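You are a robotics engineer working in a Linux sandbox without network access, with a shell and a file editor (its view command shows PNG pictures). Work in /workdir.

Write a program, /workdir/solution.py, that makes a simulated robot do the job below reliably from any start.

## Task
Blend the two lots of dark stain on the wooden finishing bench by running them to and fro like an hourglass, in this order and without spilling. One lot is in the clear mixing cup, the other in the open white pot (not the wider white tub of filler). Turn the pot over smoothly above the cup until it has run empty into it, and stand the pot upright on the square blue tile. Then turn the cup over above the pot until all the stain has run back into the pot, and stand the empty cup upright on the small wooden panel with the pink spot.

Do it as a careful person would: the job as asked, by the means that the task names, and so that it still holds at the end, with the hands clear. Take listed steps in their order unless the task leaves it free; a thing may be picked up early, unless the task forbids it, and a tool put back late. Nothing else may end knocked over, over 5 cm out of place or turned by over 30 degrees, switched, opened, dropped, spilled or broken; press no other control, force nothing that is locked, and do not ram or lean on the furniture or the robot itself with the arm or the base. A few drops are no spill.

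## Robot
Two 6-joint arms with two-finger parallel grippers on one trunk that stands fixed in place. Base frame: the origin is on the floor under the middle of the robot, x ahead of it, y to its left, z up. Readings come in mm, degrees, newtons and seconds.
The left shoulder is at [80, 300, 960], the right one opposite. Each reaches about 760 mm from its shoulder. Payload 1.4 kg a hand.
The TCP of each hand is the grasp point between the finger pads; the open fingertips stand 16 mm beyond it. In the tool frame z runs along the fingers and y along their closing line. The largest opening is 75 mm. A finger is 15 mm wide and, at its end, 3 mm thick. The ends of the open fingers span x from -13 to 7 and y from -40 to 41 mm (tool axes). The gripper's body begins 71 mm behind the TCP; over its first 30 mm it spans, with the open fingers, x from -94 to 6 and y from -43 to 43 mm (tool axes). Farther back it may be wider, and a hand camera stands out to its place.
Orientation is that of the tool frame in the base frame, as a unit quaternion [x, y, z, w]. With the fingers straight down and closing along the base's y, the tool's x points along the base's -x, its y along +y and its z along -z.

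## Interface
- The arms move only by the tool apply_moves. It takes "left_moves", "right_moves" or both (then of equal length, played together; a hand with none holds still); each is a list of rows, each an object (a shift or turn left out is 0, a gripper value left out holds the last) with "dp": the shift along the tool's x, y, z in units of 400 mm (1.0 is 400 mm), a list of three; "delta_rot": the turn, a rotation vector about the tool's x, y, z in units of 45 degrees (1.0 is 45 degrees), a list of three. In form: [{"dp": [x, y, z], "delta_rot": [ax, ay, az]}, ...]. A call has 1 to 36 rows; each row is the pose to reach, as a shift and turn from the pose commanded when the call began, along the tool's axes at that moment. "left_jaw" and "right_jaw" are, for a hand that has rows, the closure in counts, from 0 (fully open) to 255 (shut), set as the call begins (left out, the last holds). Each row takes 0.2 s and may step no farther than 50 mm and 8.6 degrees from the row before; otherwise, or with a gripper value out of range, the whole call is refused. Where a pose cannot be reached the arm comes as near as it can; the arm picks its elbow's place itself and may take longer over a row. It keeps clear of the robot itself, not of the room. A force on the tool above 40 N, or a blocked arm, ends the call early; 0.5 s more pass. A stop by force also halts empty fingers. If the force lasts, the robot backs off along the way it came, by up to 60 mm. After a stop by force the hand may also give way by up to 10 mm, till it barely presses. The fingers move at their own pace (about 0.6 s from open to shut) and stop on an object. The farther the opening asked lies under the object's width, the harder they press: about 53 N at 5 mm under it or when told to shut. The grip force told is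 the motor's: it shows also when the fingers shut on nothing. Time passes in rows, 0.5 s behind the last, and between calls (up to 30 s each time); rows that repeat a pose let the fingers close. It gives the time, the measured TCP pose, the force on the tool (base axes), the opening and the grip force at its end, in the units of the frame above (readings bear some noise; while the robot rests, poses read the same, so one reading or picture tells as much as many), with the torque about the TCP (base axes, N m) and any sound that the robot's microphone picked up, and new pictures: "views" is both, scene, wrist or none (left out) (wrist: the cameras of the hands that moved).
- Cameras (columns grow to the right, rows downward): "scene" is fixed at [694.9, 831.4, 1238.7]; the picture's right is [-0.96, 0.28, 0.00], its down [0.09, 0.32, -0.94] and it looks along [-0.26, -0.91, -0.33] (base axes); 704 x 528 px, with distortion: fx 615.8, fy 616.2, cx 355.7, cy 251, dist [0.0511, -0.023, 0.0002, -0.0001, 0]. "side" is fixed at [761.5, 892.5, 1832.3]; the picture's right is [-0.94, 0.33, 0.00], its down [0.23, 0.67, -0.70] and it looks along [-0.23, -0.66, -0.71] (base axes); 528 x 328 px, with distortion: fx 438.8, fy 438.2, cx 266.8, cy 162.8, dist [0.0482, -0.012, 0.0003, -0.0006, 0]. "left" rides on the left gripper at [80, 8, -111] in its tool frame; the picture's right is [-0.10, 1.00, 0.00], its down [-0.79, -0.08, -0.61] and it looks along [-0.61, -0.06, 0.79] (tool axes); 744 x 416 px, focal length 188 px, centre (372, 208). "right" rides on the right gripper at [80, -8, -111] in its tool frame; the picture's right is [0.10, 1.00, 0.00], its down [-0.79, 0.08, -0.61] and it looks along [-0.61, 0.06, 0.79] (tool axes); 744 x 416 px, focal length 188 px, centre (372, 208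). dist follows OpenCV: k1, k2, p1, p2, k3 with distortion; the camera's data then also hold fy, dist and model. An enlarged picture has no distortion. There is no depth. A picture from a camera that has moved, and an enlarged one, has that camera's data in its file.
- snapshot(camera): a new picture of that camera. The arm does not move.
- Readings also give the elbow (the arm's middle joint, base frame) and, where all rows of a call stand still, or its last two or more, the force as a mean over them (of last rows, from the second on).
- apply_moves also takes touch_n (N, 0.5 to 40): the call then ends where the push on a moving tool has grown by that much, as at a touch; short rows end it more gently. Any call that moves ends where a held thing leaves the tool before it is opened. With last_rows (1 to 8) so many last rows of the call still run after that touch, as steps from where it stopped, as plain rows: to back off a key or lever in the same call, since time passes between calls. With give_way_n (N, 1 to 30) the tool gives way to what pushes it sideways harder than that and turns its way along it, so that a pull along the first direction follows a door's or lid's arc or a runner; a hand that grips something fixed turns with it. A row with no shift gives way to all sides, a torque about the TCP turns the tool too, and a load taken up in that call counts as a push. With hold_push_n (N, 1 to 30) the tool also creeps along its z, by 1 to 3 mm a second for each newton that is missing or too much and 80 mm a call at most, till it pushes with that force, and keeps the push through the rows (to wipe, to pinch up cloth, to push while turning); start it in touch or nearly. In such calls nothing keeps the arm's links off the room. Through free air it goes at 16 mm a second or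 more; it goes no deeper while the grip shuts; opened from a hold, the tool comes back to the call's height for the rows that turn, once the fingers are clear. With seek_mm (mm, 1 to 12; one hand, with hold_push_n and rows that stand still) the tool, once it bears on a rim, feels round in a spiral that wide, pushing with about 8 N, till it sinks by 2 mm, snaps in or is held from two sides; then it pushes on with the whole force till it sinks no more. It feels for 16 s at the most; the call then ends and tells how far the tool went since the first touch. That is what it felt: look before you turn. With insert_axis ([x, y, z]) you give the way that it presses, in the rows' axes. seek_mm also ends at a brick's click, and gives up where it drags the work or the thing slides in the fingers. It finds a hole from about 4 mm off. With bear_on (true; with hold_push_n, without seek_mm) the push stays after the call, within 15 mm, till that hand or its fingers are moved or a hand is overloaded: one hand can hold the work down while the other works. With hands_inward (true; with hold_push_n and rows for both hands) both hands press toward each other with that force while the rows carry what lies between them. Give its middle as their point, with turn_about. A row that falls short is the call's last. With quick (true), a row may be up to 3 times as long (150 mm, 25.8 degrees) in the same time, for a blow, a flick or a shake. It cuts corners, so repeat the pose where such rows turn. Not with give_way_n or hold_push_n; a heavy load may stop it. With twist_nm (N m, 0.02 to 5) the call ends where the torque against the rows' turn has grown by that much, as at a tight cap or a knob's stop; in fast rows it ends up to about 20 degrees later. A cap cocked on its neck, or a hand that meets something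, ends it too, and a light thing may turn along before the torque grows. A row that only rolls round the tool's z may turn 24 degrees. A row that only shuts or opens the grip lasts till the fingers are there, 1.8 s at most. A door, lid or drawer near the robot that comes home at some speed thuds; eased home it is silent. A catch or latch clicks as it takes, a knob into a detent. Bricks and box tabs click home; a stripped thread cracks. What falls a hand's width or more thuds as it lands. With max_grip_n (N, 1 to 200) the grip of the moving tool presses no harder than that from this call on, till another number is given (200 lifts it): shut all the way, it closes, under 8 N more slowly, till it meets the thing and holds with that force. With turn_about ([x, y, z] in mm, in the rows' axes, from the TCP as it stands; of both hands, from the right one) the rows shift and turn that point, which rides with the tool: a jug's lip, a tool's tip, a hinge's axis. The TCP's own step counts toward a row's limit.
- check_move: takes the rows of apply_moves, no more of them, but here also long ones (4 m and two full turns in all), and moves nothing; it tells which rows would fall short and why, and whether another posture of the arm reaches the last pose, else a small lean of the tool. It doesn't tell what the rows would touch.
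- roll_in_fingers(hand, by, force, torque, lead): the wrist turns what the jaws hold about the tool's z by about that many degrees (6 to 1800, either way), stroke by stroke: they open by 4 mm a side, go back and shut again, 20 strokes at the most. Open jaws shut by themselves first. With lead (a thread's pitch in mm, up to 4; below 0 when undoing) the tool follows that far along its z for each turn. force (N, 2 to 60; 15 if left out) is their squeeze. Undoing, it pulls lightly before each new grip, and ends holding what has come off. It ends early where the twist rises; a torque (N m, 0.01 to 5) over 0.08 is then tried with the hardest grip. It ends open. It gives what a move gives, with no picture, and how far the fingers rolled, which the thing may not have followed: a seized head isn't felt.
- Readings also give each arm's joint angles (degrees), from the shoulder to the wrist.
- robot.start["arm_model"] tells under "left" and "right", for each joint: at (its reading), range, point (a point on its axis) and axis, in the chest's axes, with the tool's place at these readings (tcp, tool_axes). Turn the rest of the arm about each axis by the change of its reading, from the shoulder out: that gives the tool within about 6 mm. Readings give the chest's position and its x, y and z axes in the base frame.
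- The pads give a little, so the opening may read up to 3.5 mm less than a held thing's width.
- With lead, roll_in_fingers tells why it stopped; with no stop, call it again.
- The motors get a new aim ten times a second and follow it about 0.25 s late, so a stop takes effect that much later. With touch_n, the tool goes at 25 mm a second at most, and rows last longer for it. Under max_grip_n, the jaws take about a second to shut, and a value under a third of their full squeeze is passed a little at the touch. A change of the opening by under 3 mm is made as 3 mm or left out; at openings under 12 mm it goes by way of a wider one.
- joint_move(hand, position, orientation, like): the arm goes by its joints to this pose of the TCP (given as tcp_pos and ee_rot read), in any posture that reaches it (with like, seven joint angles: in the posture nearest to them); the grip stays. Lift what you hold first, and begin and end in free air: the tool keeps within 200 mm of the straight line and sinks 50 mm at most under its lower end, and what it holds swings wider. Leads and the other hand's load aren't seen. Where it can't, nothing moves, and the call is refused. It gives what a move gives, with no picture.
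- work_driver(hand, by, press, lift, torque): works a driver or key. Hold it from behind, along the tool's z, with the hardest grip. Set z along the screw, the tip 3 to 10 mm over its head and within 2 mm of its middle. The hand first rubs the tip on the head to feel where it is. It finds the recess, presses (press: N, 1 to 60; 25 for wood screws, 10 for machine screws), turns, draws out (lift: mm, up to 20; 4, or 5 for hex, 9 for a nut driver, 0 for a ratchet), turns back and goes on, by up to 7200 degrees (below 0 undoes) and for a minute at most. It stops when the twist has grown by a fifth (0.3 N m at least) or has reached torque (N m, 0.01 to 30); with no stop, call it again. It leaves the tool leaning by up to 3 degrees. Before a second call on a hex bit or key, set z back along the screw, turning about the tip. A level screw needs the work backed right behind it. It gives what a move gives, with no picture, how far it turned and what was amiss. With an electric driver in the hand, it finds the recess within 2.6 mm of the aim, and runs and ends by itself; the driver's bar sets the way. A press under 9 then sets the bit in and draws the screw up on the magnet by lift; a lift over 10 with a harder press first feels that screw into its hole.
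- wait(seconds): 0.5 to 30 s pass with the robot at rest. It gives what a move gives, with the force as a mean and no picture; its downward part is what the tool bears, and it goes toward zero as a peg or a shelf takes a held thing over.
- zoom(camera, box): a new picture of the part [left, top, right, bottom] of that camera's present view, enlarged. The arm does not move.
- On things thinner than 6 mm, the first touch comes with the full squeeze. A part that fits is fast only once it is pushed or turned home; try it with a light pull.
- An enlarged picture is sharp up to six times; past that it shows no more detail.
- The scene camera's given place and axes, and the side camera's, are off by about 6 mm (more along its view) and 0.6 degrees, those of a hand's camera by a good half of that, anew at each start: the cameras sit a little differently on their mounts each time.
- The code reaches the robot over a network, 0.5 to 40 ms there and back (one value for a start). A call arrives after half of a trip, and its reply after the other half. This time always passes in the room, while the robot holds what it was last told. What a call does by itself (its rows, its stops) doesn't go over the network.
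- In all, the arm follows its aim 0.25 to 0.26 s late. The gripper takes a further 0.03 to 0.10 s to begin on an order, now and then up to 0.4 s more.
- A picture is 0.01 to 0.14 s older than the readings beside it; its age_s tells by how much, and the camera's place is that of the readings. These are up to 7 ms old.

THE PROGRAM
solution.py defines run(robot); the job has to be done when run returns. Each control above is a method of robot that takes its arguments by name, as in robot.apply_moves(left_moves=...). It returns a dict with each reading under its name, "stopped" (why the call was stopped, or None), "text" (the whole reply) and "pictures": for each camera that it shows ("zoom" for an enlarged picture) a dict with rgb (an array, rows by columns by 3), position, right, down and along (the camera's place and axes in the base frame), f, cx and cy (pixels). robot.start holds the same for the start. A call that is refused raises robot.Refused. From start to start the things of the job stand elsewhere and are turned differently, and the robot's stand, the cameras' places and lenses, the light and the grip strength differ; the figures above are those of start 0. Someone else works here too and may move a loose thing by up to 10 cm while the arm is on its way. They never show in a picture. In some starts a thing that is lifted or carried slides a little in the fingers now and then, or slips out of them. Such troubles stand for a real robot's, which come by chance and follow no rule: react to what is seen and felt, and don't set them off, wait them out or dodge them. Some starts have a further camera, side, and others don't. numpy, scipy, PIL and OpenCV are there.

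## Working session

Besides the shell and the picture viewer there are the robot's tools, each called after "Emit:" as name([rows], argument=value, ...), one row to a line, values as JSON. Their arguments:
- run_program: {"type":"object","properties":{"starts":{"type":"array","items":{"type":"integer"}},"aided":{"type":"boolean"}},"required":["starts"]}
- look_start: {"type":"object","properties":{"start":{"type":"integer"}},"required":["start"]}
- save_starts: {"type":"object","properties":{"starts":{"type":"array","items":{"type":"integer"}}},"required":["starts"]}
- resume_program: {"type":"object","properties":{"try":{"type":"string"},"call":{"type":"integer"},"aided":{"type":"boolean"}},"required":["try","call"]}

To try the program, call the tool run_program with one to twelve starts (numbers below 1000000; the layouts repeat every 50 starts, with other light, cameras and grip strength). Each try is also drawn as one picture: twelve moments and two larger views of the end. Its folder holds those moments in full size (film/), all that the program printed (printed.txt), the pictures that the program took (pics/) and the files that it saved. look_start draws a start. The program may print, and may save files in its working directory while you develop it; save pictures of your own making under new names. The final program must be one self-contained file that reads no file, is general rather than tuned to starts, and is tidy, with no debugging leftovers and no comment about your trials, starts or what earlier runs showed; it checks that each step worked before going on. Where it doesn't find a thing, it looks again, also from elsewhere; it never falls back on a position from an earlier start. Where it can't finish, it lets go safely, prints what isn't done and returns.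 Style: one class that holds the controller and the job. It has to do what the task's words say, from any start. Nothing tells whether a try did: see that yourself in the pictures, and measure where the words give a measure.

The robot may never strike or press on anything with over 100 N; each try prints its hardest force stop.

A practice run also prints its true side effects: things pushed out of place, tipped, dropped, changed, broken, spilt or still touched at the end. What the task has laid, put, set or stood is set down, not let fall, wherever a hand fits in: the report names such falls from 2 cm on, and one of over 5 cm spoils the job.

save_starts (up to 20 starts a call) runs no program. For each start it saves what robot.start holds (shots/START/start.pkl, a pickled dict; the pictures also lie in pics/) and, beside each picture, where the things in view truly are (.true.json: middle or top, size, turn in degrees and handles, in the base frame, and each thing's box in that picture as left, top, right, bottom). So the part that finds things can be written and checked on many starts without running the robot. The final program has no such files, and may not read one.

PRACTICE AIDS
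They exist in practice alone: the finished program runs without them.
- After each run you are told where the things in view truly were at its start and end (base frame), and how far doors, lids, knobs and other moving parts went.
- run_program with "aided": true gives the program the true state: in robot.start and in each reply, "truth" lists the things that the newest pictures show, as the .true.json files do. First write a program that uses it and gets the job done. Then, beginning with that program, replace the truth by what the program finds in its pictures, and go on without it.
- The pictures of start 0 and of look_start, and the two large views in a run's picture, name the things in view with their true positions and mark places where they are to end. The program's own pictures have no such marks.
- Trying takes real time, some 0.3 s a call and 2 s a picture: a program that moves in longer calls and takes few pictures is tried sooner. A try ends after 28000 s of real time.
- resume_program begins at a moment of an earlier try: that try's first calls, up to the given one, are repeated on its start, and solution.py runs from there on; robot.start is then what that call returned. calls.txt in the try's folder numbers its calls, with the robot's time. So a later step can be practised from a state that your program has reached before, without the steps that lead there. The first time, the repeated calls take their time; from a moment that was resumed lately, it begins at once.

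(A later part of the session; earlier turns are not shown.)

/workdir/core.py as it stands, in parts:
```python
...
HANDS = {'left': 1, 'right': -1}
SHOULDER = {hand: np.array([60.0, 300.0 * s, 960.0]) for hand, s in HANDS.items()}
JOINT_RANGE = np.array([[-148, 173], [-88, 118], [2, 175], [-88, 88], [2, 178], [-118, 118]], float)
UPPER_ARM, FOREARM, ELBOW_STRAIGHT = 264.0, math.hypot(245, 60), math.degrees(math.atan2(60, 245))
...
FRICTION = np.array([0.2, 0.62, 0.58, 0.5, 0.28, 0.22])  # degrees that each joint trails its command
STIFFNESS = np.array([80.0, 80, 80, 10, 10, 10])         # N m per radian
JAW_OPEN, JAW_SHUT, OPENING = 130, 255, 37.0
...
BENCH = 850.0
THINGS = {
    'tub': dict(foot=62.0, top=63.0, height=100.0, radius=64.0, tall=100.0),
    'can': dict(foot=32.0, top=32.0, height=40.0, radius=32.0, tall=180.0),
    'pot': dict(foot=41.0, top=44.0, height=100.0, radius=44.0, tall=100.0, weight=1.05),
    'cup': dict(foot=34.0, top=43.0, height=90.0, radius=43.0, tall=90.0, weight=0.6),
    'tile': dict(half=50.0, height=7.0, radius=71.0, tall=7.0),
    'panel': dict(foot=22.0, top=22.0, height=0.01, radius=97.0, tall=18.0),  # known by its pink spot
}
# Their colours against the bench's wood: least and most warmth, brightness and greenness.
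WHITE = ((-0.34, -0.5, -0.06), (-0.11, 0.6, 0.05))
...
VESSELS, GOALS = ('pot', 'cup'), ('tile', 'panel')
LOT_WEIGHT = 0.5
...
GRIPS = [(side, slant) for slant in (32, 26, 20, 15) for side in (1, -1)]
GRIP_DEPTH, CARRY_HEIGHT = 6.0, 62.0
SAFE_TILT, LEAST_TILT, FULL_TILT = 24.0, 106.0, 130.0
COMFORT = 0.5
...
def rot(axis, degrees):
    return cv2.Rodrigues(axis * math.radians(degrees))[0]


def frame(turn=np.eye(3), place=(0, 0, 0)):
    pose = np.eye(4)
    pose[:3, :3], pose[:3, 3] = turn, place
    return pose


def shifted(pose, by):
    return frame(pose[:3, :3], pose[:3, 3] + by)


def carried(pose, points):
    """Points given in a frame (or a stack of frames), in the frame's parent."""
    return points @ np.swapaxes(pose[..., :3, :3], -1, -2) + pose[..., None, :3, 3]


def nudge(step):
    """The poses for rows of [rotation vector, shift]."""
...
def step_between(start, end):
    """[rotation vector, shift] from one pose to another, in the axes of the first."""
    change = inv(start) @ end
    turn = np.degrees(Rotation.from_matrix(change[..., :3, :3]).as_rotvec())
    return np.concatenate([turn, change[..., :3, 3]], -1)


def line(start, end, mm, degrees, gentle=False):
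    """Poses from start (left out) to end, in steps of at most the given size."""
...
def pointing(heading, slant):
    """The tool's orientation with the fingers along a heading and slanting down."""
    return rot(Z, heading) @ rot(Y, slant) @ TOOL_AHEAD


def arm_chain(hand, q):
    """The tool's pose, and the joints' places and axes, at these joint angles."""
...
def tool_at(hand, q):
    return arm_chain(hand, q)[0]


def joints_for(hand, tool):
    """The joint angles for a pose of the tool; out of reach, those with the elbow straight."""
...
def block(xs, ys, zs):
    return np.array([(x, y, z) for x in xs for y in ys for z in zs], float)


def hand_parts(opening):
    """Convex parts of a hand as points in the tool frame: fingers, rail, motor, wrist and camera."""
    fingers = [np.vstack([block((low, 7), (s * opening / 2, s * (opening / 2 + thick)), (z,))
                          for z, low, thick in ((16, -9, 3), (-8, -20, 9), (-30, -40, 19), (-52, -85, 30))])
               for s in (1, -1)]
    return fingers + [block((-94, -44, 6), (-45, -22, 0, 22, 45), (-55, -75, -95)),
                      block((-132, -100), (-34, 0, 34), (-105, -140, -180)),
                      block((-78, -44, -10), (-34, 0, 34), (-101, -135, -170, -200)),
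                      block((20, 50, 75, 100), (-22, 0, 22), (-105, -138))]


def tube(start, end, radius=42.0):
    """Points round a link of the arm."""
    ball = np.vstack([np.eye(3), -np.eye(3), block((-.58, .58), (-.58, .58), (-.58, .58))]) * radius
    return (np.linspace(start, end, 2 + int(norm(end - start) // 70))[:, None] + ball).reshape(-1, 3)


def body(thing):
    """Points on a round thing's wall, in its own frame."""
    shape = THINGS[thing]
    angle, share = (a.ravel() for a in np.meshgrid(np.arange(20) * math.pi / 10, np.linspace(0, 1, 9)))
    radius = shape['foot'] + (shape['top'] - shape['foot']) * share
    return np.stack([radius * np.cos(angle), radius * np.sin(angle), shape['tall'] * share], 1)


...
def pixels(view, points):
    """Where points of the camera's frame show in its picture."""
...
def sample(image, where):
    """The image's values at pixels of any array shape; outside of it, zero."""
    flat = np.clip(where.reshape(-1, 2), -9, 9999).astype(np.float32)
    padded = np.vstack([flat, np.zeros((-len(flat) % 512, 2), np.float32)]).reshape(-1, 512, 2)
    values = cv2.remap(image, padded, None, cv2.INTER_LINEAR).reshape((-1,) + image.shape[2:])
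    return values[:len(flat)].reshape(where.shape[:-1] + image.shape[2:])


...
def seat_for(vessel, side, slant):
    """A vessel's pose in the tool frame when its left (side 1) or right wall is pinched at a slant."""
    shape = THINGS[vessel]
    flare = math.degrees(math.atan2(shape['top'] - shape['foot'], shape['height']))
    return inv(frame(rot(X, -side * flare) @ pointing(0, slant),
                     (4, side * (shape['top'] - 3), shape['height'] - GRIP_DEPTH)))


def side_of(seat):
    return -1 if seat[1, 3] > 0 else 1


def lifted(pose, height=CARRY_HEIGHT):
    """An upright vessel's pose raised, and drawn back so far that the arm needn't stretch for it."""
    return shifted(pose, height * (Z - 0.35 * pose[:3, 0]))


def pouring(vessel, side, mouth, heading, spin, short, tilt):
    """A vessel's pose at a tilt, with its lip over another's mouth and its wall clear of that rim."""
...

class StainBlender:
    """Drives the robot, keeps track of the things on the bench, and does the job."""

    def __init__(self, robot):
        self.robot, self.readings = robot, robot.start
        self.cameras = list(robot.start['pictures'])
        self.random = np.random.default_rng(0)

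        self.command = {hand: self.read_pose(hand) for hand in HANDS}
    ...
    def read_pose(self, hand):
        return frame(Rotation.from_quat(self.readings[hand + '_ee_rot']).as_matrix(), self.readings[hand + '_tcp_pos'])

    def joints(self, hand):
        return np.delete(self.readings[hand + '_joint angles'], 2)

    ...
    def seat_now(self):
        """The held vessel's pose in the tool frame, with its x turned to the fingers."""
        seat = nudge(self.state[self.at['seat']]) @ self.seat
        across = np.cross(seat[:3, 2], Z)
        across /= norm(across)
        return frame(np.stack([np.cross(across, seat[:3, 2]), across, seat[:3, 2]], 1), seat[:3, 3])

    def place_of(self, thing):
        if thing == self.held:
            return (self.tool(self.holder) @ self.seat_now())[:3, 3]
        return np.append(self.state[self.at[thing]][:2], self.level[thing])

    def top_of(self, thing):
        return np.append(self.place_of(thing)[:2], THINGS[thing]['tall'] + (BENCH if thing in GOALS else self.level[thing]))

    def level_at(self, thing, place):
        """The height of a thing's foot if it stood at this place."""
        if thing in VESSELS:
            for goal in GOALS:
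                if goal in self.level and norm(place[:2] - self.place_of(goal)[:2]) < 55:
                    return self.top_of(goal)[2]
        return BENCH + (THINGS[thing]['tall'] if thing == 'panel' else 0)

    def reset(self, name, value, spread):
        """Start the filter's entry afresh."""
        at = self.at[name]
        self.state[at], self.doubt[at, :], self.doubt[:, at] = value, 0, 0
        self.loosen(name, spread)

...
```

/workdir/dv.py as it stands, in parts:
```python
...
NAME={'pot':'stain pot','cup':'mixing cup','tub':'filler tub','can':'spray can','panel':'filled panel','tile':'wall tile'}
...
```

```bash
cd /workdir && python3 - <<'E'
s=open('core.py').read()
a=s.index("THINGS = {");b=s.index("# Their colours")
s=s[:a]+'''THINGS = {
    'tub': dict(foot=63.3, top=64.3, height=100.0, radius=64.0, tall=100.0),
    'can': dict(foot=31.8, top=31.8, height=48.0, radius=32.0, tall=180.0, raised=3.0),  # by its blue band
    'pot': dict(foot=40.8, top=45.2, height=100.0, radius=45.0, tall=100.0, weight=1.05),
    'cup': dict(foot=32.7, top=43.9, height=90.0, radius=44.0, tall=90.0, weight=0.6),
    'tile': dict(half=49.4, height=7.0, radius=71.0, tall=7.0),
    'panel': dict(foot=21.2, top=21.2, height=0.01, radius=97.0, tall=18.0, raised=18.0),  # by its pink spot
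}
'''+s[b:]
s=s.replace("return BENCH + (THINGS[thing]['tall'] if thing == 'panel' else 0)","return BENCH + THINGS[thing].get('raised', 0)")
s=s.replace("block((20, 50, 75, 100), (-22, 0, 22), (-105, -138))]","np.vstack([block((25, 50, 100), (-20, 0, 20), (-120,)), block((82,), (-20, 0, 20), (-104, -138))])]")
s=s.replace("(4, side * (shape['top'] - 3), shape['height'] - GRIP_DEPTH)","(4, side * (shape['top'] - 3.5), shape['height'] - GRIP_DEPTH)")
s=s.replace('''def tube(start''','''HAND_POINTS = np.vstack(hand_parts(OPENING))


def tube(start''')
s=s.replace('''class StainBlender:''','''def park_pose(hand):
    """Above the bench's front edge, where the hand is out of the way and its camera sees the whole bench."""
    return frame(pointing(-28 * HANDS[hand], 52), (400, 300 * HANDS[hand], 1130))


def best_of(options):
    return max(options, key=lambda option: option[0])


class StainBlender:''')
s+='''
    # Moving.

    def sag(self, hand, q):
        """How far the held vessel bends each joint's spring."""
        if hand != self.holder:
            return 0.0
        tool, places, axes = arm_chain(hand, q)
        middle = (tool @ self.seat @ (0, 0, 40, 1))[:3]
        weight = THINGS[self.held]['weight'] + LOT_WEIGHT * self.lots[self.held]
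        return np.degrees((np.cross(middle - places, weight * Z) * axes).sum(1) / 1000 / STIFFNESS)

    def send(self, hand, poses, **options):
        """Command poses, one to a row. A call that ends early raises InterruptedError."""
        for first in range(0, len(poses), 36):
            rows = np.array(poses[first:first + 36])
            options[hand + '_moves'] = [dict(delta_rot=list(step[:3] / 45), dp=list(step[3:] / 400))
                                        for step in step_between(self.command[hand], rows)]
            self.readings, self.command[hand] = self.robot.apply_moves(**options), rows[-1]
            if self.readings['stopped'] or norm(self.read_pose(hand)[:3, 3] - rows[-1][:3, 3]) > 60:
                self.command[hand] = self.read_pose(hand)
                raise InterruptedError(self.readings['stopped'] or f'the {hand} arm fell short')

    def follow(self, hand, path, learn=0.8, **options):
        """Take the tool through true poses, leading each soft joint by its friction and its load."""
        self.parked.discard(hand)
        q, rows = self.joints(hand), [self.command[hand]]
        for pose in path:
            before, q = q, joints_for(hand, pose) - self.state[self.at[hand]]
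            self.sliding[hand] = np.clip(self.sliding[hand] + (q - before) / 0.08, -1, 1)
            lead = q + FRICTION * self.sliding[hand] + self.sag(hand, q) + self.trailing[hand]
            lead = np.clip(lead, JOINT_RANGE[:, 0] + 1.5, JOINT_RANGE[:, 1] - 1.5)
            lead[2] = max(lead[2], ELBOW_STRAIGHT + 5)
            rows += line(rows[-1], tool_at(hand, lead), 46, 8)
        self.send(hand, rows[1:], **options)
        self.trailing[hand] = np.clip(self.trailing[hand] + learn * (q - self.joints(hand)), -2.5, 2.5)

    def glide(self, hand, corners, mm=None, **options):
        """Go straight from corner to corner, easing into and out of each."""
        mm = mm or (20 if hand == self.holder else 35)
        corners = [self.tool(hand)] + list(corners)
        path = [pose for start, end in zip(corners, corners[1:]) for pose in line(start, end, mm, mm / 6, gentle=True)]
        self.trailing[hand] *= 0.6
        self.follow(hand, path + path[-1:], **options)

    def settle(self, hand, pose, within=2.0):
        """Close in on a pose that the tool has nearly reached."""
        for _ in range(4):
            miss = step_between(self.tool(hand), pose)
            if norm(miss[3:]) < within and norm(miss[:3]) < within / 2:
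                return
            self.follow(hand, line(self.tool(hand), pose, 6, 1.5) + [pose])

    def travel(self, hand, end, **options):
        """Take the tool to a pose by a way that is clear, over things or nearer to the robot."""
        start, load = self.tool(hand), self.load(hand)
        enough = min(0.8, self.ease(hand, [start, end], load) - 0.05)
        ways = []
        for rise, back in ((None, 0), (0, 0), (0, 50), (55, 0), (55, 50), (0, 110), (55, 110), (135, 60), (135, 150)):
            corners = [start, end]
            if rise is not None:
                level = max(start[2, 3], end[2, 3], min(start[2, 3], end[2, 3]) + rise)
                corners[1:1] = [shifted(pose, (level - pose[2, 3]) * Z + back * self.inward(hand, pose[:3, 3]))
                                for pose in corners]
            poses = [pose for a, b in zip(corners, corners[1:]) for pose in line(a, b, 20, 8)]
            ways.append((self.ease(hand, poses, load), corners[1:]))
            if ways[-1][0] >= max(enough, 0.1):
                break
        ease, corners = best_of(ways)
        if ease < min(enough, 0):
            raise RuntimeError(f'there is no clear way for the {hand} hand')
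        self.glide(hand, corners, **options)

    def work_jaws(self, hand, counts):
        self.send(hand, [self.command[hand]] * 5, **{hand + '_jaw': counts})

    def park(self, hand):
        if hand not in self.parked:
            self.travel(hand, park_pose(hand))
            self.parked.add(hand)

    def raise_hands(self):
        """From the start, lift both hands in front of the bench and turn their cameras to it."""
        for hand in HANDS:
            q = self.joints(hand)
            corners = [q, joints_for(hand, frame(pointing(0, 80), (min(350, self.tool(hand)[0, 3]), 300 * HANDS[hand], 1020))),
                       joints_for(hand, park_pose(hand))]
            self.follow(hand, [tool_at(hand, q) for a, b in zip(corners, corners[1:]) for q in np.linspace(a, b, 9)[1:]],
                        learn=0, **{hand + '_jaw': JAW_OPEN})
            self.parked.add(hand)

    # Planning. An ease of 1 leaves ample room and reach; 0 or less can't be done.

    @staticmethod
    def inward(hand, place):
        way = (SHOULDER[hand] - place) * (1, 1, 0)
        return way / norm(way)

    def heading(self, hand, place, side):
        """The heading at which the arm points straight at that side of a vessel."""
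        out = place - SHOULDER[hand]
        return math.degrees(math.atan2(out[1], out[0]) + side * math.asin(42 / norm(out[:2])))

    def load(self, hand):
        return carried(self.seat_now(), body(self.held)) if hand == self.holder else None

    def joint_ease(self, hand, tool):
        q = joints_for(hand, tool) - self.state[self.at[hand]]
        if (q < JOINT_RANGE[:, 0] + 4).any() or (q > JOINT_RANGE[:, 1] - 4).any():
            return -1.0
        return (q[2] - ELBOW_STRAIGHT - 7) / 28

    def room(self, hand, points, but=()):
        """The ease left by the least gap between points and the bench, the things on it and the other hand."""
        other = park_pose('left' if hand == 'right' else 'right')[:3, 3]
        posts = [(other[:2] - (35, 0), 100, other[2] - 30, 2000)]
        posts += [(self.place_of(thing)[:2], THINGS[thing]['radius'], BENCH, self.top_of(thing)[2])
                  for thing in self.level if thing != self.held and thing not in but]
        x, y, z = points.reshape(-1, 3).T
        gaps = [np.maximum(np.hypot(x - middle[0], y - middle[1]) - radius, np.maximum(low - z, z - high)).min()
                for middle, radius, low, high in posts]
        return (min(z.min() - BENCH, *gaps) - 4) / 24

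    def ease(self, hand, tools, load=None, but=(), load_but=()):
        """The ease of these poses of the tool, with a load given as points in the tool frame."""
        least = min(1.0, *(self.joint_ease(hand, tool) for tool in tools))
        if least > 0:
            wrists = [tube(*arm_chain(hand, joints_for(hand, tool))[1][3:5]) for tool in tools]
            least = min(least, self.room(hand, np.vstack([*carried(np.array(tools), HAND_POINTS), *wrists]), but))
            if load is not None:
                least = min(least, self.room(hand, carried(np.array(tools), load), but + load_but))
        return least

    def plan_stand(self, hand, vessel, seat, place):
        """The ease and the best pose for taking or standing a vessel at a place."""
        options = []
        for offset in (0, -12, 12, -24, 24, -36, 36):
            pose = frame(rot(Z, self.heading(hand, place, side_of(seat)) + offset), place)
            ease = self.ease(hand, [pose @ inv(seat), lifted(pose) @ inv(seat)], but=(vessel,))
            options.append((ease * (1 - 0.004 * abs(offset)), pose))
            if ease >= 1:
                break
        return best_of(options)

    def plan_pour(self, hand, vessel, seat, receiver):
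        """The ease of pouring into a receiver, the last tilt, and the way to do it (see pouring)."""
        side, mouth = side_of(seat), self.top_of(receiver)
        short = np.clip(norm((mouth - SHOULDER[hand])[:2]) - 590, 0, 50)
        options = [(-1.0, 0, None)]
        for offset in (0, -15, 15, -30, 30):
            for spin in (-12, -27):
                way = (self.heading(hand, mouth, side) + offset, spin, short)
                tilts = [tilt for tilt in np.arange(LEAST_TILT, FULL_TILT + 1, 3)
                         if self.joint_ease(hand, pouring(vessel, side, mouth, *way, tilt) @ inv(seat)) > 0]
                if tilts:
                    tools = [pouring(vessel, side, mouth, *way, tilt) @ inv(seat) for tilt in np.linspace(0, tilts[-1], 8)]
                    ease = self.ease(hand, tools, carried(seat, body(vessel)), (vessel,), (receiver,))
                    options.append((min(ease, (tilts[-1] - 100) / 14) * (1 + 0.006 * (tilts[-1] - FULL_TILT)), tilts[-1], way))
        return best_of(options)

    def plan_grip(self, hand, vessel, places, receiver=None):
        """The ease and the best seat for standing a vessel at all these places and pouring into a receiver."""
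        best = (-1.0, None)
        for side, slant in GRIPS:
            seat, favour = seat_for(vessel, side, slant), 1 - 0.018 * (GRIPS[0][1] - slant)
            if favour > best[0]:
                ease = min(self.plan_stand(hand, vessel, seat, place)[0] for place in places)
                if receiver and ease > max(0, best[0] / favour):
                    ease = min(ease, self.plan_pour(hand, vessel, seat, receiver)[0])
                best = best_of([best, (ease * favour, seat)])
        return best

    def nearest_hand(self, thing):
        return min(HANDS, key=lambda hand: norm(self.place_of(thing) - SHOULDER[hand]))

    def free_places(self, vessel):
        """Bare places on the bench between the arms, no nearer to its edge than other things stand; best first."""
        others = [thing for thing in self.level if thing != vessel]
        front = min(self.place_of(thing)[0] - THINGS[thing]['foot'] for thing in self.level
                    if thing not in GOALS and thing != self.held and self.level[thing] < BENCH + 5)
        places = block(front + THINGS[vessel]['foot'] + np.arange(0, 180, 20), np.arange(-200, 201, 20), (BENCH,))
        gap = np.min([norm((places - self.place_of(thing))[:, :2], axis=1) - THINGS[thing]['radius'] - THINGS[vessel]['radius']
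                      + (25 if thing in GOALS else 0) for thing in others], 0)
        far = np.max([norm((places - SHOULDER[hand])[:, :2], axis=1) for hand in HANDS], 0)
        chosen = []
        for k in np.argsort(far - np.minimum(gap, 60)):
            if gap[k] > 22 and all(norm(places[k] - place) > 35 for place in chosen) and self.is_bare(places[k], vessel):
                chosen.append(places[k])
        return chosen[:10]

    def is_bare(self, place, vessel):
        """Whether the last pictures show nothing but wood round a place, as far as they show it."""
        patch = block(range(-48, 49, 12), range(-48, 49, 12), (0,))
        patch, poses, odd = place + patch[norm(patch, axis=1) < 55], self.poses(self.state[None]), []
        for view in self.views:
            if view['name'] in self.wood:
                ahead = carried(inv(poses[view['name']][0]), patch)
                where = pixels(view, ahead)[(ahead[:, 2] > 40) & (sample(view['free']['tile'], pixels(view, ahead)) > 5e3)]
                if len(where) > len(patch) / 2:
                    tint = sample(view['colours'], where) - self.wood[view['name']]
                    odd.append((np.abs(tint) > (0.14, 0.7, 0.08)).any(1).mean())
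        return not odd or min(odd) < 0.15

    def plan_move(self, vessel, later):
        """The ease, hand, seat and free place for moving a vessel so that later(), asked with it there, is easy."""
        here, was = self.place_of(vessel), self.state[self.at[vessel]].copy()
        hand = self.holder or self.nearest_hand(vessel)
        options = [(-1.0, hand, None, None)]
        for rank, place in enumerate(self.free_places(vessel)):
            if self.held:
                ease, seat = self.plan_stand(hand, vessel, self.seat_now(), place)[0], None
            else:
                ease, seat = self.plan_grip(hand, vessel, [here, place])
            if ease > max(0, best_of(options)[0]):
                held, self.held, level = self.held, None, self.level[vessel]
                self.state[self.at[vessel]][:2], self.level[vessel] = place[:2], BENCH
                options.append((min(ease, later()) * (1 - 0.02 * rank), hand, seat, place))
                self.held, self.state[self.at[vessel]], self.level[vessel] = held, was, level
        return best_of(options)

    # Handling.

    def viewpoint(self, hand, pose):
        """A pose of the tool above and before a standing vessel, from which its camera sees all of it."""
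        heading = math.degrees(math.atan2(pose[1, 0], pose[0, 0]))
        options = []
        for back in range(90, 300, 30):
            for up in (200, 245):
                tool = frame(pointing(heading, 48), pose[:3, 3] + up * Z - back * pose[:3, 0])
                options.append((self.ease(hand, [tool]), tool))
                if options[-1][0] > 0.7:
                    return tool
        return best_of(options)[1]

    def in_view(self, thing):
        return thing in self.level and sum(np.maximum(list(self.shown[thing].values()), 0)) > 0.25

    def find(self, *things):
        """Make sure that the last pictures show these things; else look again from other places."""
        for x, y, z, heading in ((400, 300, 1130, -28), (430, 170, 1130, -10), (440, 250, 1180, -50), (450, 330, 1100, 0), None):
            pass

    def check_hold(self):
        """Raise InterruptedError if the vessel is no longer between the fingers."""
        if self.readings[self.holder + '_width'] < 0.8:
            raise InterruptedError(f'the {self.held} has left the fingers')

    def unmoved(self, thing, place):
        """Look, and tell whether a thing is still about where it was."""
        self.look()
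        if self.held:
            self.check_hold()
        return thing is None or norm((self.place_of(thing) - place)[:2]) < 20

    def pick_up(self, hand, vessel, seat):
        """Pinch a vessel's wall and lift it. False if it has to be planned anew."""
        for other in HANDS:
            if other != hand:
                self.park(other)
        place = self.place_of(vessel)
        pose = self.plan_stand(hand, vessel, seat, place)[1]
        self.travel(hand, self.viewpoint(hand, pose))
        if not self.unmoved(vessel, place):
            return False
        pose[:3, 3] = place = self.place_of(vessel)
        self.travel(hand, lifted(pose, 44) @ inv(seat))
        if not self.unmoved(vessel, place):
            return False
        pose[:3, 3] = self.place_of(vessel)
        self.settle(hand, lifted(pose, 36) @ inv(seat), 3.0)
        self.glide(hand, [pose @ inv(seat)], mm=10)
        self.settle(hand, pose @ inv(seat))
        self.work_jaws(hand, JAW_SHUT)
        self.held, self.holder, self.seat = vessel, hand, inv(self.tool(hand)) @ pose
        self.reset('seat', 0, (3, 3, 3, 3, 3, 3))
        self.unmoved(None, None)
        self.glide(hand, [lifted(pose) @ inv(self.seat_now())], mm=12)
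        return self.unmoved(None, None)

    def let_go(self):
        """Open the fingers; the vessel is taken to stand below where it was held."""
        hand, vessel, place = self.holder, self.held, self.place_of(self.held)
        self.held = self.holder = None
        self.reset(vessel, (*place[:2], 0), (5, 5, 1))
        self.level[vessel] = self.level_at(vessel, place)
        self.work_jaws(hand, JAW_OPEN)
        self.trailing[hand] *= 0

    def set_down(self, goal=None, place=None):
        """Stand the held vessel on a goal or on a place of the bench. False if it has to be planned anew."""
        hand, vessel = self.holder, self.held
        place = self.top_of(goal) if goal else place
        pose = self.plan_stand(hand, vessel, self.seat_now(), place)[1]
        self.travel(hand, lifted(pose) @ inv(self.seat_now()))
        for height in (14, 6):
            if not self.unmoved(goal, place):
                self.glide(hand, [lifted(pose) @ inv(self.seat_now())])
                return False
            pose[:3, 3] = place = self.top_of(goal) if goal else place
            self.glide(hand, [shifted(pose, height * Z) @ inv(self.seat_now())], mm=12)
            self.settle(hand, shifted(pose, height * Z) @ inv(self.seat_now()))
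        for depth in range(0, 25, 4):
            self.follow(hand, [shifted(pose, (over - depth) * Z) @ inv(self.seat_now()) for over in (2, 0, 0)], learn=0)
            if self.place_of(vessel)[2] > place[2] - depth + 3.5:
                break
        self.let_go()
        self.glide(hand, [shifted(self.tool(hand), 50 * (Z - 0.35 * pose[:3, 0]))], mm=14)
        self.travel(hand, self.viewpoint(hand, pose))
        self.look()
        return True

    def pour(self, receiver):
        """Turn the held vessel over above the receiver till it is empty. False if it has to be planned anew."""
        hand, vessel, mouth = self.holder, self.held, self.top_of(receiver)
        _, last_tilt, way = self.plan_pour(hand, vessel, self.seat_now(), receiver)

        def tipped(tilts):
            return [pouring(vessel, side_of(seat), mouth, *way, tilt) @ inv(seat) for tilt in tilts]

        seat = self.seat_now()
        self.travel(hand, tipped([0])[0])
        for start, tilt in ((0, 0), (0, SAFE_TILT)):
            self.follow(hand, tipped([*np.arange(start, tilt, 3), tilt, tilt]))
            if not self.unmoved(receiver, mouth):
                self.follow(hand, tipped([*np.arange(tilt, 0, -3), 0]))
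                return False
            mouth, seat = self.top_of(receiver), self.seat_now()
            self.settle(hand, tipped([tilt])[0], 3.0)
        while self.joint_ease(hand, tipped([last_tilt])[0]) <= 0 and last_tilt > 95:
            last_tilt -= 1
        pace = np.cumsum(np.minimum(1, np.minimum(np.arange(1, 37), np.arange(36, 0, -1)) / 3))
        self.follow(hand, tipped(SAFE_TILT + (last_tilt - SAFE_TILT) * pace / pace[-1]), learn=0)
        self.readings = self.robot.wait(seconds=3)
        self.unmoved(None, None)
        self.lots[receiver], self.lots[vessel] = self.lots[receiver] + self.lots[vessel], 0
        self.follow(hand, tipped([*np.arange(last_tilt, 0, -4.5), 0, 0]))
        return True

    # The job.

    def move_aside(self, vessel, later):
        """Stand a vessel on a free place from which later() is easy."""
        ease, hand, seat, place = self.plan_move(vessel, later)
        if ease <= 0:
            raise RuntimeError(f'the {vessel} can be brought to no place from where the job goes on')
        if self.held or self.pick_up(hand, vessel, seat):
            self.set_down(place=place)

    def empty_into(self, vessel, receiver):
        """Take one step toward pouring a vessel into the other; True once that is done."""
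        hand = self.nearest_hand('tile')

        def stands():
            return [self.place_of(vessel)] + [self.top_of('tile')] * (vessel == 'pot')

        def taking():
            return self.plan_grip(hand, vessel, stands())[0]

        def whole():
            return self.plan_grip(hand, vessel, stands(), receiver)[0]

        def filling():
            return max(self.plan_pour(hand, vessel, seat_for(vessel, *grip), receiver)[0] for grip in GRIPS[:4])

        if self.held:
            if self.plan_pour(self.holder, vessel, self.seat_now(), receiver)[0] > 0:
                return self.pour(receiver)
            self.move_aside(vessel, taking)
            return False
        ease, seat = self.plan_grip(hand, vessel, stands(), receiver)
        if ease < COMFORT:
            moves = [(vessel, whole)]
            if receiver == 'cup':
                moves += [(receiver, whole), (receiver, filling), (vessel, taking)]
            for thing, later in moves:
                if self.plan_move(thing, later)[0] > max(later(), 0) + 0.15 and later() < COMFORT:
                    self.move_aside(thing, later)
                    return False
        if ease <= 0:
            raise RuntimeError(f'the {vessel} cannot be taken and poured from where the things stand')
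        self.pick_up(hand, vessel, seat)
        return False

    def stand_on(self, vessel, goal):
        """Take one step toward standing a vessel on its goal; True once it is seen there."""
        hand = self.nearest_hand(goal)

        def plan():
            return self.plan_grip(hand, vessel, [self.place_of(vessel), self.top_of(goal)])

        if self.held:
            if self.plan_stand(self.holder, vessel, self.seat_now(), self.top_of(goal))[0] > (0 if hand == self.holder else 0.3):
                self.set_down(goal)
                return False
        elif norm((self.place_of(vessel) - self.place_of(goal))[:2]) < 16:
            return True
        elif plan()[0] > 0:
            self.pick_up(hand, vessel, plan()[1])
            return False
        self.move_aside(vessel, lambda: plan()[0])
        return False

    def carry_out(self, step, *things):
        for _ in range(14):
            try:
                if step(*things):
                    return
            except InterruptedError as trouble:
                print('Interrupted:', trouble)
                raise RuntimeError(str(trouble))
        raise RuntimeError('it did not work in many attempts')

    def run(self):
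        self.raise_hands()
        self.look()
        self.carry_out(self.empty_into, 'pot', 'cup')
        self.carry_out(self.stand_on, 'pot', 'tile')
        self.carry_out(self.empty_into, 'cup', 'pot')
        self.carry_out(self.stand_on, 'cup', 'panel')
        for hand in HANDS:
            self.park(hand)


def run(robot):
    StainBlender(robot).run()
'''
open('core.py','w').write(s)
E
cat > sim.py <<'E'
# kinematic fake robot for planner tests
from dv import *
LAY=pickle.load(open('/workdir/layouts.pkl','rb'))
class KRobot:
    Refused=KeyError
    def __init__(s):
        s.T={h:frame(pointing(0,90),(397,300*k,885)) for h,k in HANDS.items()};s.w={h:75 for h in HANDS};s.t=0;s.start=s.read();s.start['pictures']={}
    def read(s):
        r={'stopped':None,'clock':s.t}
        for h in HANDS:
            r[h+'_tcp_pos']=s.T[h][:3,3].copy();r[h+'_ee_rot']=Rotation.from_matrix(s.T[h][:3,:3]).as_quat();r[h+'_joint angles']=np.insert(joints_for(h,s.T[h]),2,0);r[h+'_width']=s.w[h]
        return r
    def wait(s,seconds): s.t+=seconds;return s.read()
    def apply_moves(s,**k):
        for h in HANDS:
            if h+'_jaw' in k: s.w[h]=6 if k[h+'_jaw']>250 else 37
            if h+'_moves' in k:
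                A=s.T[h];s.t+=.5
                for m in k[h+'_moves']:
                    T=A@nudge(np.r_[np.array(m['delta_rot'])*45,np.array(m['dp'])*400]);q=joints_for(h,T);s.t+=.2
                    assert np.abs(tool_at(h,q)-T).max()<.1
                    s.T[h]=T
        return s.read()
class K(StainBlender):
    def __init__(s,robot,lay):
        super().__init__(robot);s.ev=[]
        for k,p in lay.items(): s.reset(k,[*p,0],(1,1,1));s.level[k]=BENCH+THINGS[k].get('raised',0)
    def look(s): s.shown={k:{'a':1} for k in s.level}
    def find(s,*a): pass
    def stain_in_cup(s): return s.lots['cup']*.2
    def check_hold(s): pass
    def sag(s,h,q): return 0
    def pick_up(s,h,v,seat):
        s.ev.append('%s:%s%+d/%d(%.1f)'%(h[0].upper(),v,side_of(seat),round(math.degrees(math.asin(-seat[2,2]))),s.plan_stand(h,v,seat,s.place_of(v))[0]));return super().pick_up(h,v,seat)
    def set_down(s,goal=None,place=None):
        e=s.plan_stand(s.holder,s.held,s.seat_now(),s.top_of(goal) if goal else place)[0]
        s.ev.append('>%s(%.1f)'%(goal or '%d,%d'%tuple(place[:2]),e));return super().set_down(goal,place)
    def pour(s,r):
        e,t,w=s.plan_pour(s.holder,s.held,s.seat_now(),r)[:3];s.ev.append('pour%d(%.1f)'%(t,e));return super().pour(r)
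core.FRICTION*=0
def layout(i):
    T={t['name']:t for t in LAY[i]};return {k:np.array(T[n]['centre'][:2]) for k,n in NAME.items()}
if __name__=='__main__':
  for i in (map(int,sys.argv[1:]) if sys.argv[1:] else range(50)):
    r=KRobot();b=K(r,layout(i));t=time.time()
    try: b.run();res=''
    except RuntimeError as e: res='FAIL '+str(e)
    print(i,'%.0fs/%.0fs'%(time.time()-t,r.t),' '.join(b.ev),res,flush=True)
E
python3 sim.py
```

```text
0 4s/164s R:pot+1/20(1.0) pour115(0.9) >tile(1.0) R:cup+1/15(0.5) pour118(0.1) >490,0(0.5) L:cup-1/32(1.0) >panel(1.0) 
1 4s/174s R:pot-1/15(1.0) pour115(0.9) >tile(0.9) R:cup-1/32(1.0) pour118(0.1) >529,0(1.0) L:cup-1/32(1.0) >panel(1.0) 
2 5s/227s L:cup+1/32(1.0) >579,40(1.0) L:pot+1/26(0.9) >587,160(1.0) R:pot+1/20(1.0) pour121(0.9) >tile(1.0) R:cup+1/20(1.0) pour118(0.9) >579,40(1.0) L:cup-1/32(1.0) >panel(1.0) 
3 1s/167s R:pot+1/26(1.0) pour118(0.9) >tile(1.0) R:cup+1/26(1.0) pour118(0.9) >529,0(1.0) L:cup+1/32(1.0) >panel(1.0) 
4 8s/198s L:cup+1/32(1.0) >560,120(1.0) R:pot-1/15(1.0) pour115(0.9) >tile(1.0) R:cup-1/32(1.0) pour118(0.6) >560,0(1.0) L:cup-1/32(1.0) >panel(1.0) 
5 7s/201s L:cup+1/32(1.0) >560,80(1.0) R:pot+1/26(0.9) pour118(0.9) >tile(1.0) R:cup-1/32(1.0) pour115(0.2) >560,0(1.0) L:cup-1/32(1.0) >panel(1.0) 
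6 4s/170s R:pot+1/20(1.0) pour115(0.9) >tile(1.0) R:cup+1/15(0.5) pour118(0.6) >529,0(0.5) L:cup-1/32(1.0) >panel(1.0) 
7 1s/168s R:pot+1/15(1.0) pour115(0.9) >tile(1.0) R:cup+1/26(1.0) pour118(0.9) >484,0(1.0) L:cup-1/32(1.0) >panel(1.0) 
8 4s/166s R:pot+1/15(0.9) pour118(0.8) >tile(1.0) R:cup-1/32(1.0) pour115(0.2) >529,40(1.0) L:cup-1/32(1.0) >panel(1.0) 
9 3s/68s R:pot+1/20(1.0) pour115(0.9) >tile(1.0) FAIL the cup cannot be taken and poured from where the things stand
10 4s/205s L:cup-1/32(1.0) >510,-60(1.0) R:pot+1/32(1.0) pour121(0.9) >tile(1.0) R:cup+1/26(1.0) pour118(0.9) >529,0(1.0) L:cup+1/32(1.0) >panel(1.0) 
11 5s/194s L:cup+1/32(1.0) >559,80(1.0) R:pot+1/26(1.0) pour118(0.9) >tile(1.0) R:cup+1/32(1.0) pour118(0.4) >529,0(1.0) L:cup+1/32(1.0) >panel(1.0) 
12 7s/204s L:cup-1/32(0.9) >579,-140(0.9) R:pot-1/32(0.7) pour121(0.9) >tile(0.9) R:cup-1/32(1.0) pour115(0.1) >579,0(1.0) L:cup-1/32(1.0) >panel(1.0) 
13 1s/166s R:pot+1/15(0.9) pour118(0.9) >tile(1.0) R:cup-1/32(1.0) pour121(0.9) >529,40(1.0) L:cup-1/32(1.0) >panel(1.0) 
14 8s/225s L:cup+1/32(1.0) >638,0(0.7) R:pot+1/20(1.0) pour115(0.9) >tile(1.0) R:cup+1/32(1.0) >529,60(1.0) R:cup-1/32(1.0) pour118(0.9) >529,60(1.0) L:cup+1/32(1.0) >panel(1.0) 
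15 8s/199s L:cup+1/32(1.0) >529,140(1.0) R:pot+1/15(1.0) pour118(0.9) >tile(1.0) R:cup-1/32(1.0) pour112(0.2) >529,0(1.0) L:cup-1/32(1.0) >panel(1.0) 
16 4s/204s L:cup+1/20(0.9) >579,-180(1.0) R:pot+1/20(1.0) pour112(0.8) >tile(0.9) R:cup-1/26(1.0) pour115(0.9) >579,0(1.0) L:cup+1/32(1.0) >panel(1.0) 
17 3s/137s R:pot+1/20(1.0) pour115(0.9) >tile(1.0) R:cup+1/15(0.5) pour118(0.8) >panel(1.0) 
18 1s/172s R:pot-1/15(0.9) pour115(0.9) >tile(0.9) R:cup+1/20(1.0) pour118(0.9) >485,0(1.0) L:cup+1/32(1.0) >panel(1.0) 
19 4s/205s L:cup-1/26(0.8) >601,-100(1.0) R:pot+1/32(1.0) pour115(0.8) >tile(0.9) R:cup+1/20(1.0) pour118(0.9) >579,0(1.0) L:cup-1/32(1.0) >panel(1.0) 
20 1s/169s R:pot-1/15(1.0) pour115(0.9) >tile(1.0) R:cup+1/26(1.0) pour118(0.9) >529,0(1.0) L:cup-1/32(1.0) >panel(1.0) 
21 1s/166s R:pot+1/32(1.0) pour115(0.9) >tile(1.0) R:cup+1/20(1.0) pour118(0.9) >529,0(1.0) L:cup+1/32(1.0) >panel(1.0) 
22 1s/166s R:pot-1/15(1.0) pour115(0.9) >tile(1.0) R:cup-1/26(1.0) pour115(0.9) >529,0(1.0) L:cup+1/32(1.0) >panel(1.0) 
23 1s/167s R:pot-1/26(1.0) pour115(0.9) >tile(1.0) R:cup+1/20(1.0) pour118(0.8) >504,0(1.0) L:cup+1/32(1.0) >panel(1.0) 
24 4s/165s R:pot-1/20(1.0) pour115(0.9) >tile(0.9) R:cup-1/26(1.0) pour118(0.2) >579,0(1.0) L:cup-1/32(1.0) >panel(1.0) 
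25 4s/205s L:cup+1/32(1.0) >556,-120(0.9) R:pot-1/26(0.9) pour124(1.0) >tile(0.9) R:cup-1/26(1.0) pour115(0.9) >560,0(1.0) L:cup+1/32(1.0) >panel(1.0) 
26 5s/196s L:cup+1/32(1.0) >579,0(1.0) R:pot-1/26(1.0) pour118(0.9) >tile(1.0) R:cup+1/20(1.0) pour118(0.9) >579,0(1.0) L:cup-1/32(1.0) >panel(1.0) 
27 12s/201s L:cup-1/32(1.0) >529,-60(1.0) R:pot+1/26(1.0) pour112(0.8) >tile(0.5) R:cup-1/32(0.6) pour118(0.1) >529,0(1.0) L:cup-1/32(1.0) >panel(1.0) 
28 6s/171s L:cup+1/26(0.9) >640,40(0.9) R:pot+1/20(1.0) pour115(0.9) >tile(1.0) R:cup-1/26(1.0) pour115(0.4) >panel(0.4) 
29 8s/243s L:cup+1/15(0.4) >603,140(0.5) L:cup-1/32(0.9) >603,-100(1.0) R:pot+1/20(1.0) pour112(0.8) >tile(0.9) R:cup+1/20(1.0) pour118(0.9) >610,0(1.0) L:cup+1/32(1.0) >panel(1.0) 
30 1s/168s R:pot+1/20(1.0) pour121(0.9) >tile(1.0) R:cup+1/32(1.0) pour118(0.9) >538,0(1.0) L:cup-1/32(1.0) >panel(1.0) 
31 3s/80s R:pot+1/15(1.0) pour115(0.9) >tile(1.0) R:cup-1/32(0.6) pour118(0.5) FAIL there is no clear way for the right hand
32 4s/168s R:pot+1/26(1.0) pour112(0.7) >tile(1.0) R:cup-1/32(1.0) pour118(0.3) >495,0(1.0) L:cup-1/32(1.0) >panel(1.0) 
33 4s/169s R:pot+1/20(1.0) pour115(0.9) >tile(1.0) R:cup-1/32(1.0) pour118(0.3) >557,0(1.0) L:cup+1/32(1.0) >panel(1.0) 
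34 7s/196s L:cup+1/32(1.0) >559,120(1.0) R:pot-1/15(0.9) pour115(0.9) >tile(1.0) R:cup-1/32(1.0) pour118(0.7) >559,40(1.0) L:cup+1/32(1.0) >panel(1.0) 
35 3s/79s R:pot+1/15(0.9) pour115(0.9) >tile(1.0) R:cup-1/32(0.7) pour118(0.2) FAIL there is no clear way for the right hand
36 4s/200s L:cup+1/32(1.0) >544,40(1.0) R:pot-1/20(1.0) pour121(0.9) >tile(0.9) R:cup+1/20(1.0) pour118(0.8) >544,0(1.0) L:cup+1/32(1.0) >panel(1.0) 
37 3s/207s L:cup+1/20(1.0) >649,-100(1.0) R:pot-1/32(1.0) pour115(0.9) >tile(1.0) R:cup+1/32(0.9) pour118(0.8) >529,0(1.0) L:cup-1/32(1.0) >panel(1.0) 
38 5s/192s L:cup+1/32(1.0) >529,40(1.0) R:pot-1/20(1.0) pour121(0.9) >tile(1.0) R:cup-1/32(1.0) pour118(0.9) >529,0(1.0) L:cup+1/32(1.0) >panel(1.0) 
39 3s/79s R:pot+1/15(1.0) pour115(0.9) >tile(1.0) R:cup-1/32(0.5) pour118(0.3) FAIL there is no clear way for the right hand
40 4s/168s R:pot+1/26(0.9) pour118(0.9) >tile(1.0) R:cup+1/15(0.5) pour118(0.4) >529,0(0.5) L:cup-1/32(1.0) >panel(1.0) 
41 1s/169s R:pot+1/15(0.9) pour115(0.8) >tile(1.0) R:cup-1/26(1.0) pour115(0.9) >529,0(1.0) L:cup+1/32(1.0) >panel(1.0) 
42 4s/168s R:pot+1/20(1.0) pour115(0.9) >tile(1.0) R:cup+1/15(0.5) pour118(0.5) >529,0(0.5) L:cup-1/32(1.0) >panel(1.0) 
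43 1s/167s R:pot+1/20(0.9) pour115(0.8) >tile(1.0) R:cup-1/26(1.0) pour115(0.9) >500,0(1.0) L:cup+1/32(1.0) >panel(1.0) 
44 7s/198s L:cup+1/32(1.0) >495,80(1.0) R:pot-1/26(1.0) pour115(0.9) >tile(1.0) R:cup+1/20(1.0) pour118(0.8) >495,0(1.0) L:cup-1/32(1.0) >panel(1.0) 
45 9s/201s L:cup+1/32(1.0) >489,80(1.0) R:pot-1/26(1.0) pour115(0.9) >tile(0.9) R:cup-1/32(1.0) pour118(0.4) >489,0(1.0) L:cup+1/32(1.0) >panel(1.0) 
46 5s/195s L:cup+1/32(1.0) >529,40(1.0) R:pot-1/26(1.0) pour115(0.9) >tile(1.0) R:cup-1/32(1.0) pour118(0.9) >529,40(1.0) L:cup+1/32(1.0) >panel(1.0) 
47 4s/166s R:pot+1/20(1.0) pour115(0.9) >tile(1.0) R:cup-1/32(1.0) pour118(0.3) >492,0(1.0) L:cup-1/32(1.0) >panel(1.0) 
48 7s/198s L:cup+1/26(1.0) >579,20(1.0) R:pot-1/32(1.0) pour115(0.9) >tile(1.0) R:cup+1/15(0.5) pour118(0.3) >579,0(0.5) L:cup-1/32(1.0) >panel(1.0) 
49 3s/79s R:pot+1/20(1.0) pour115(0.9) >tile(1.0) R:cup-1/26(1.0) pour118(0.2) FAIL there is no clear way for the right hand
```

```bash
cd /workdir; ls; wc -l core.py sim.py dv.py
```

```text
__pycache__
an1.py
an2.py
an3.py
an4.py
an5.py
core.py
dv.py
kin0.py
layouts.pkl
lib.py
mm.py
mont.py
pics
runs
shots
sim.py
solution.py
start0
t1.py
t2.py
t3.py
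t4.py
t5.py
tab.py
tab2.py
truecams.pkl
v
vis.py
  970 core.py
   48 sim.py
   25 dv.py
 1043 total
```

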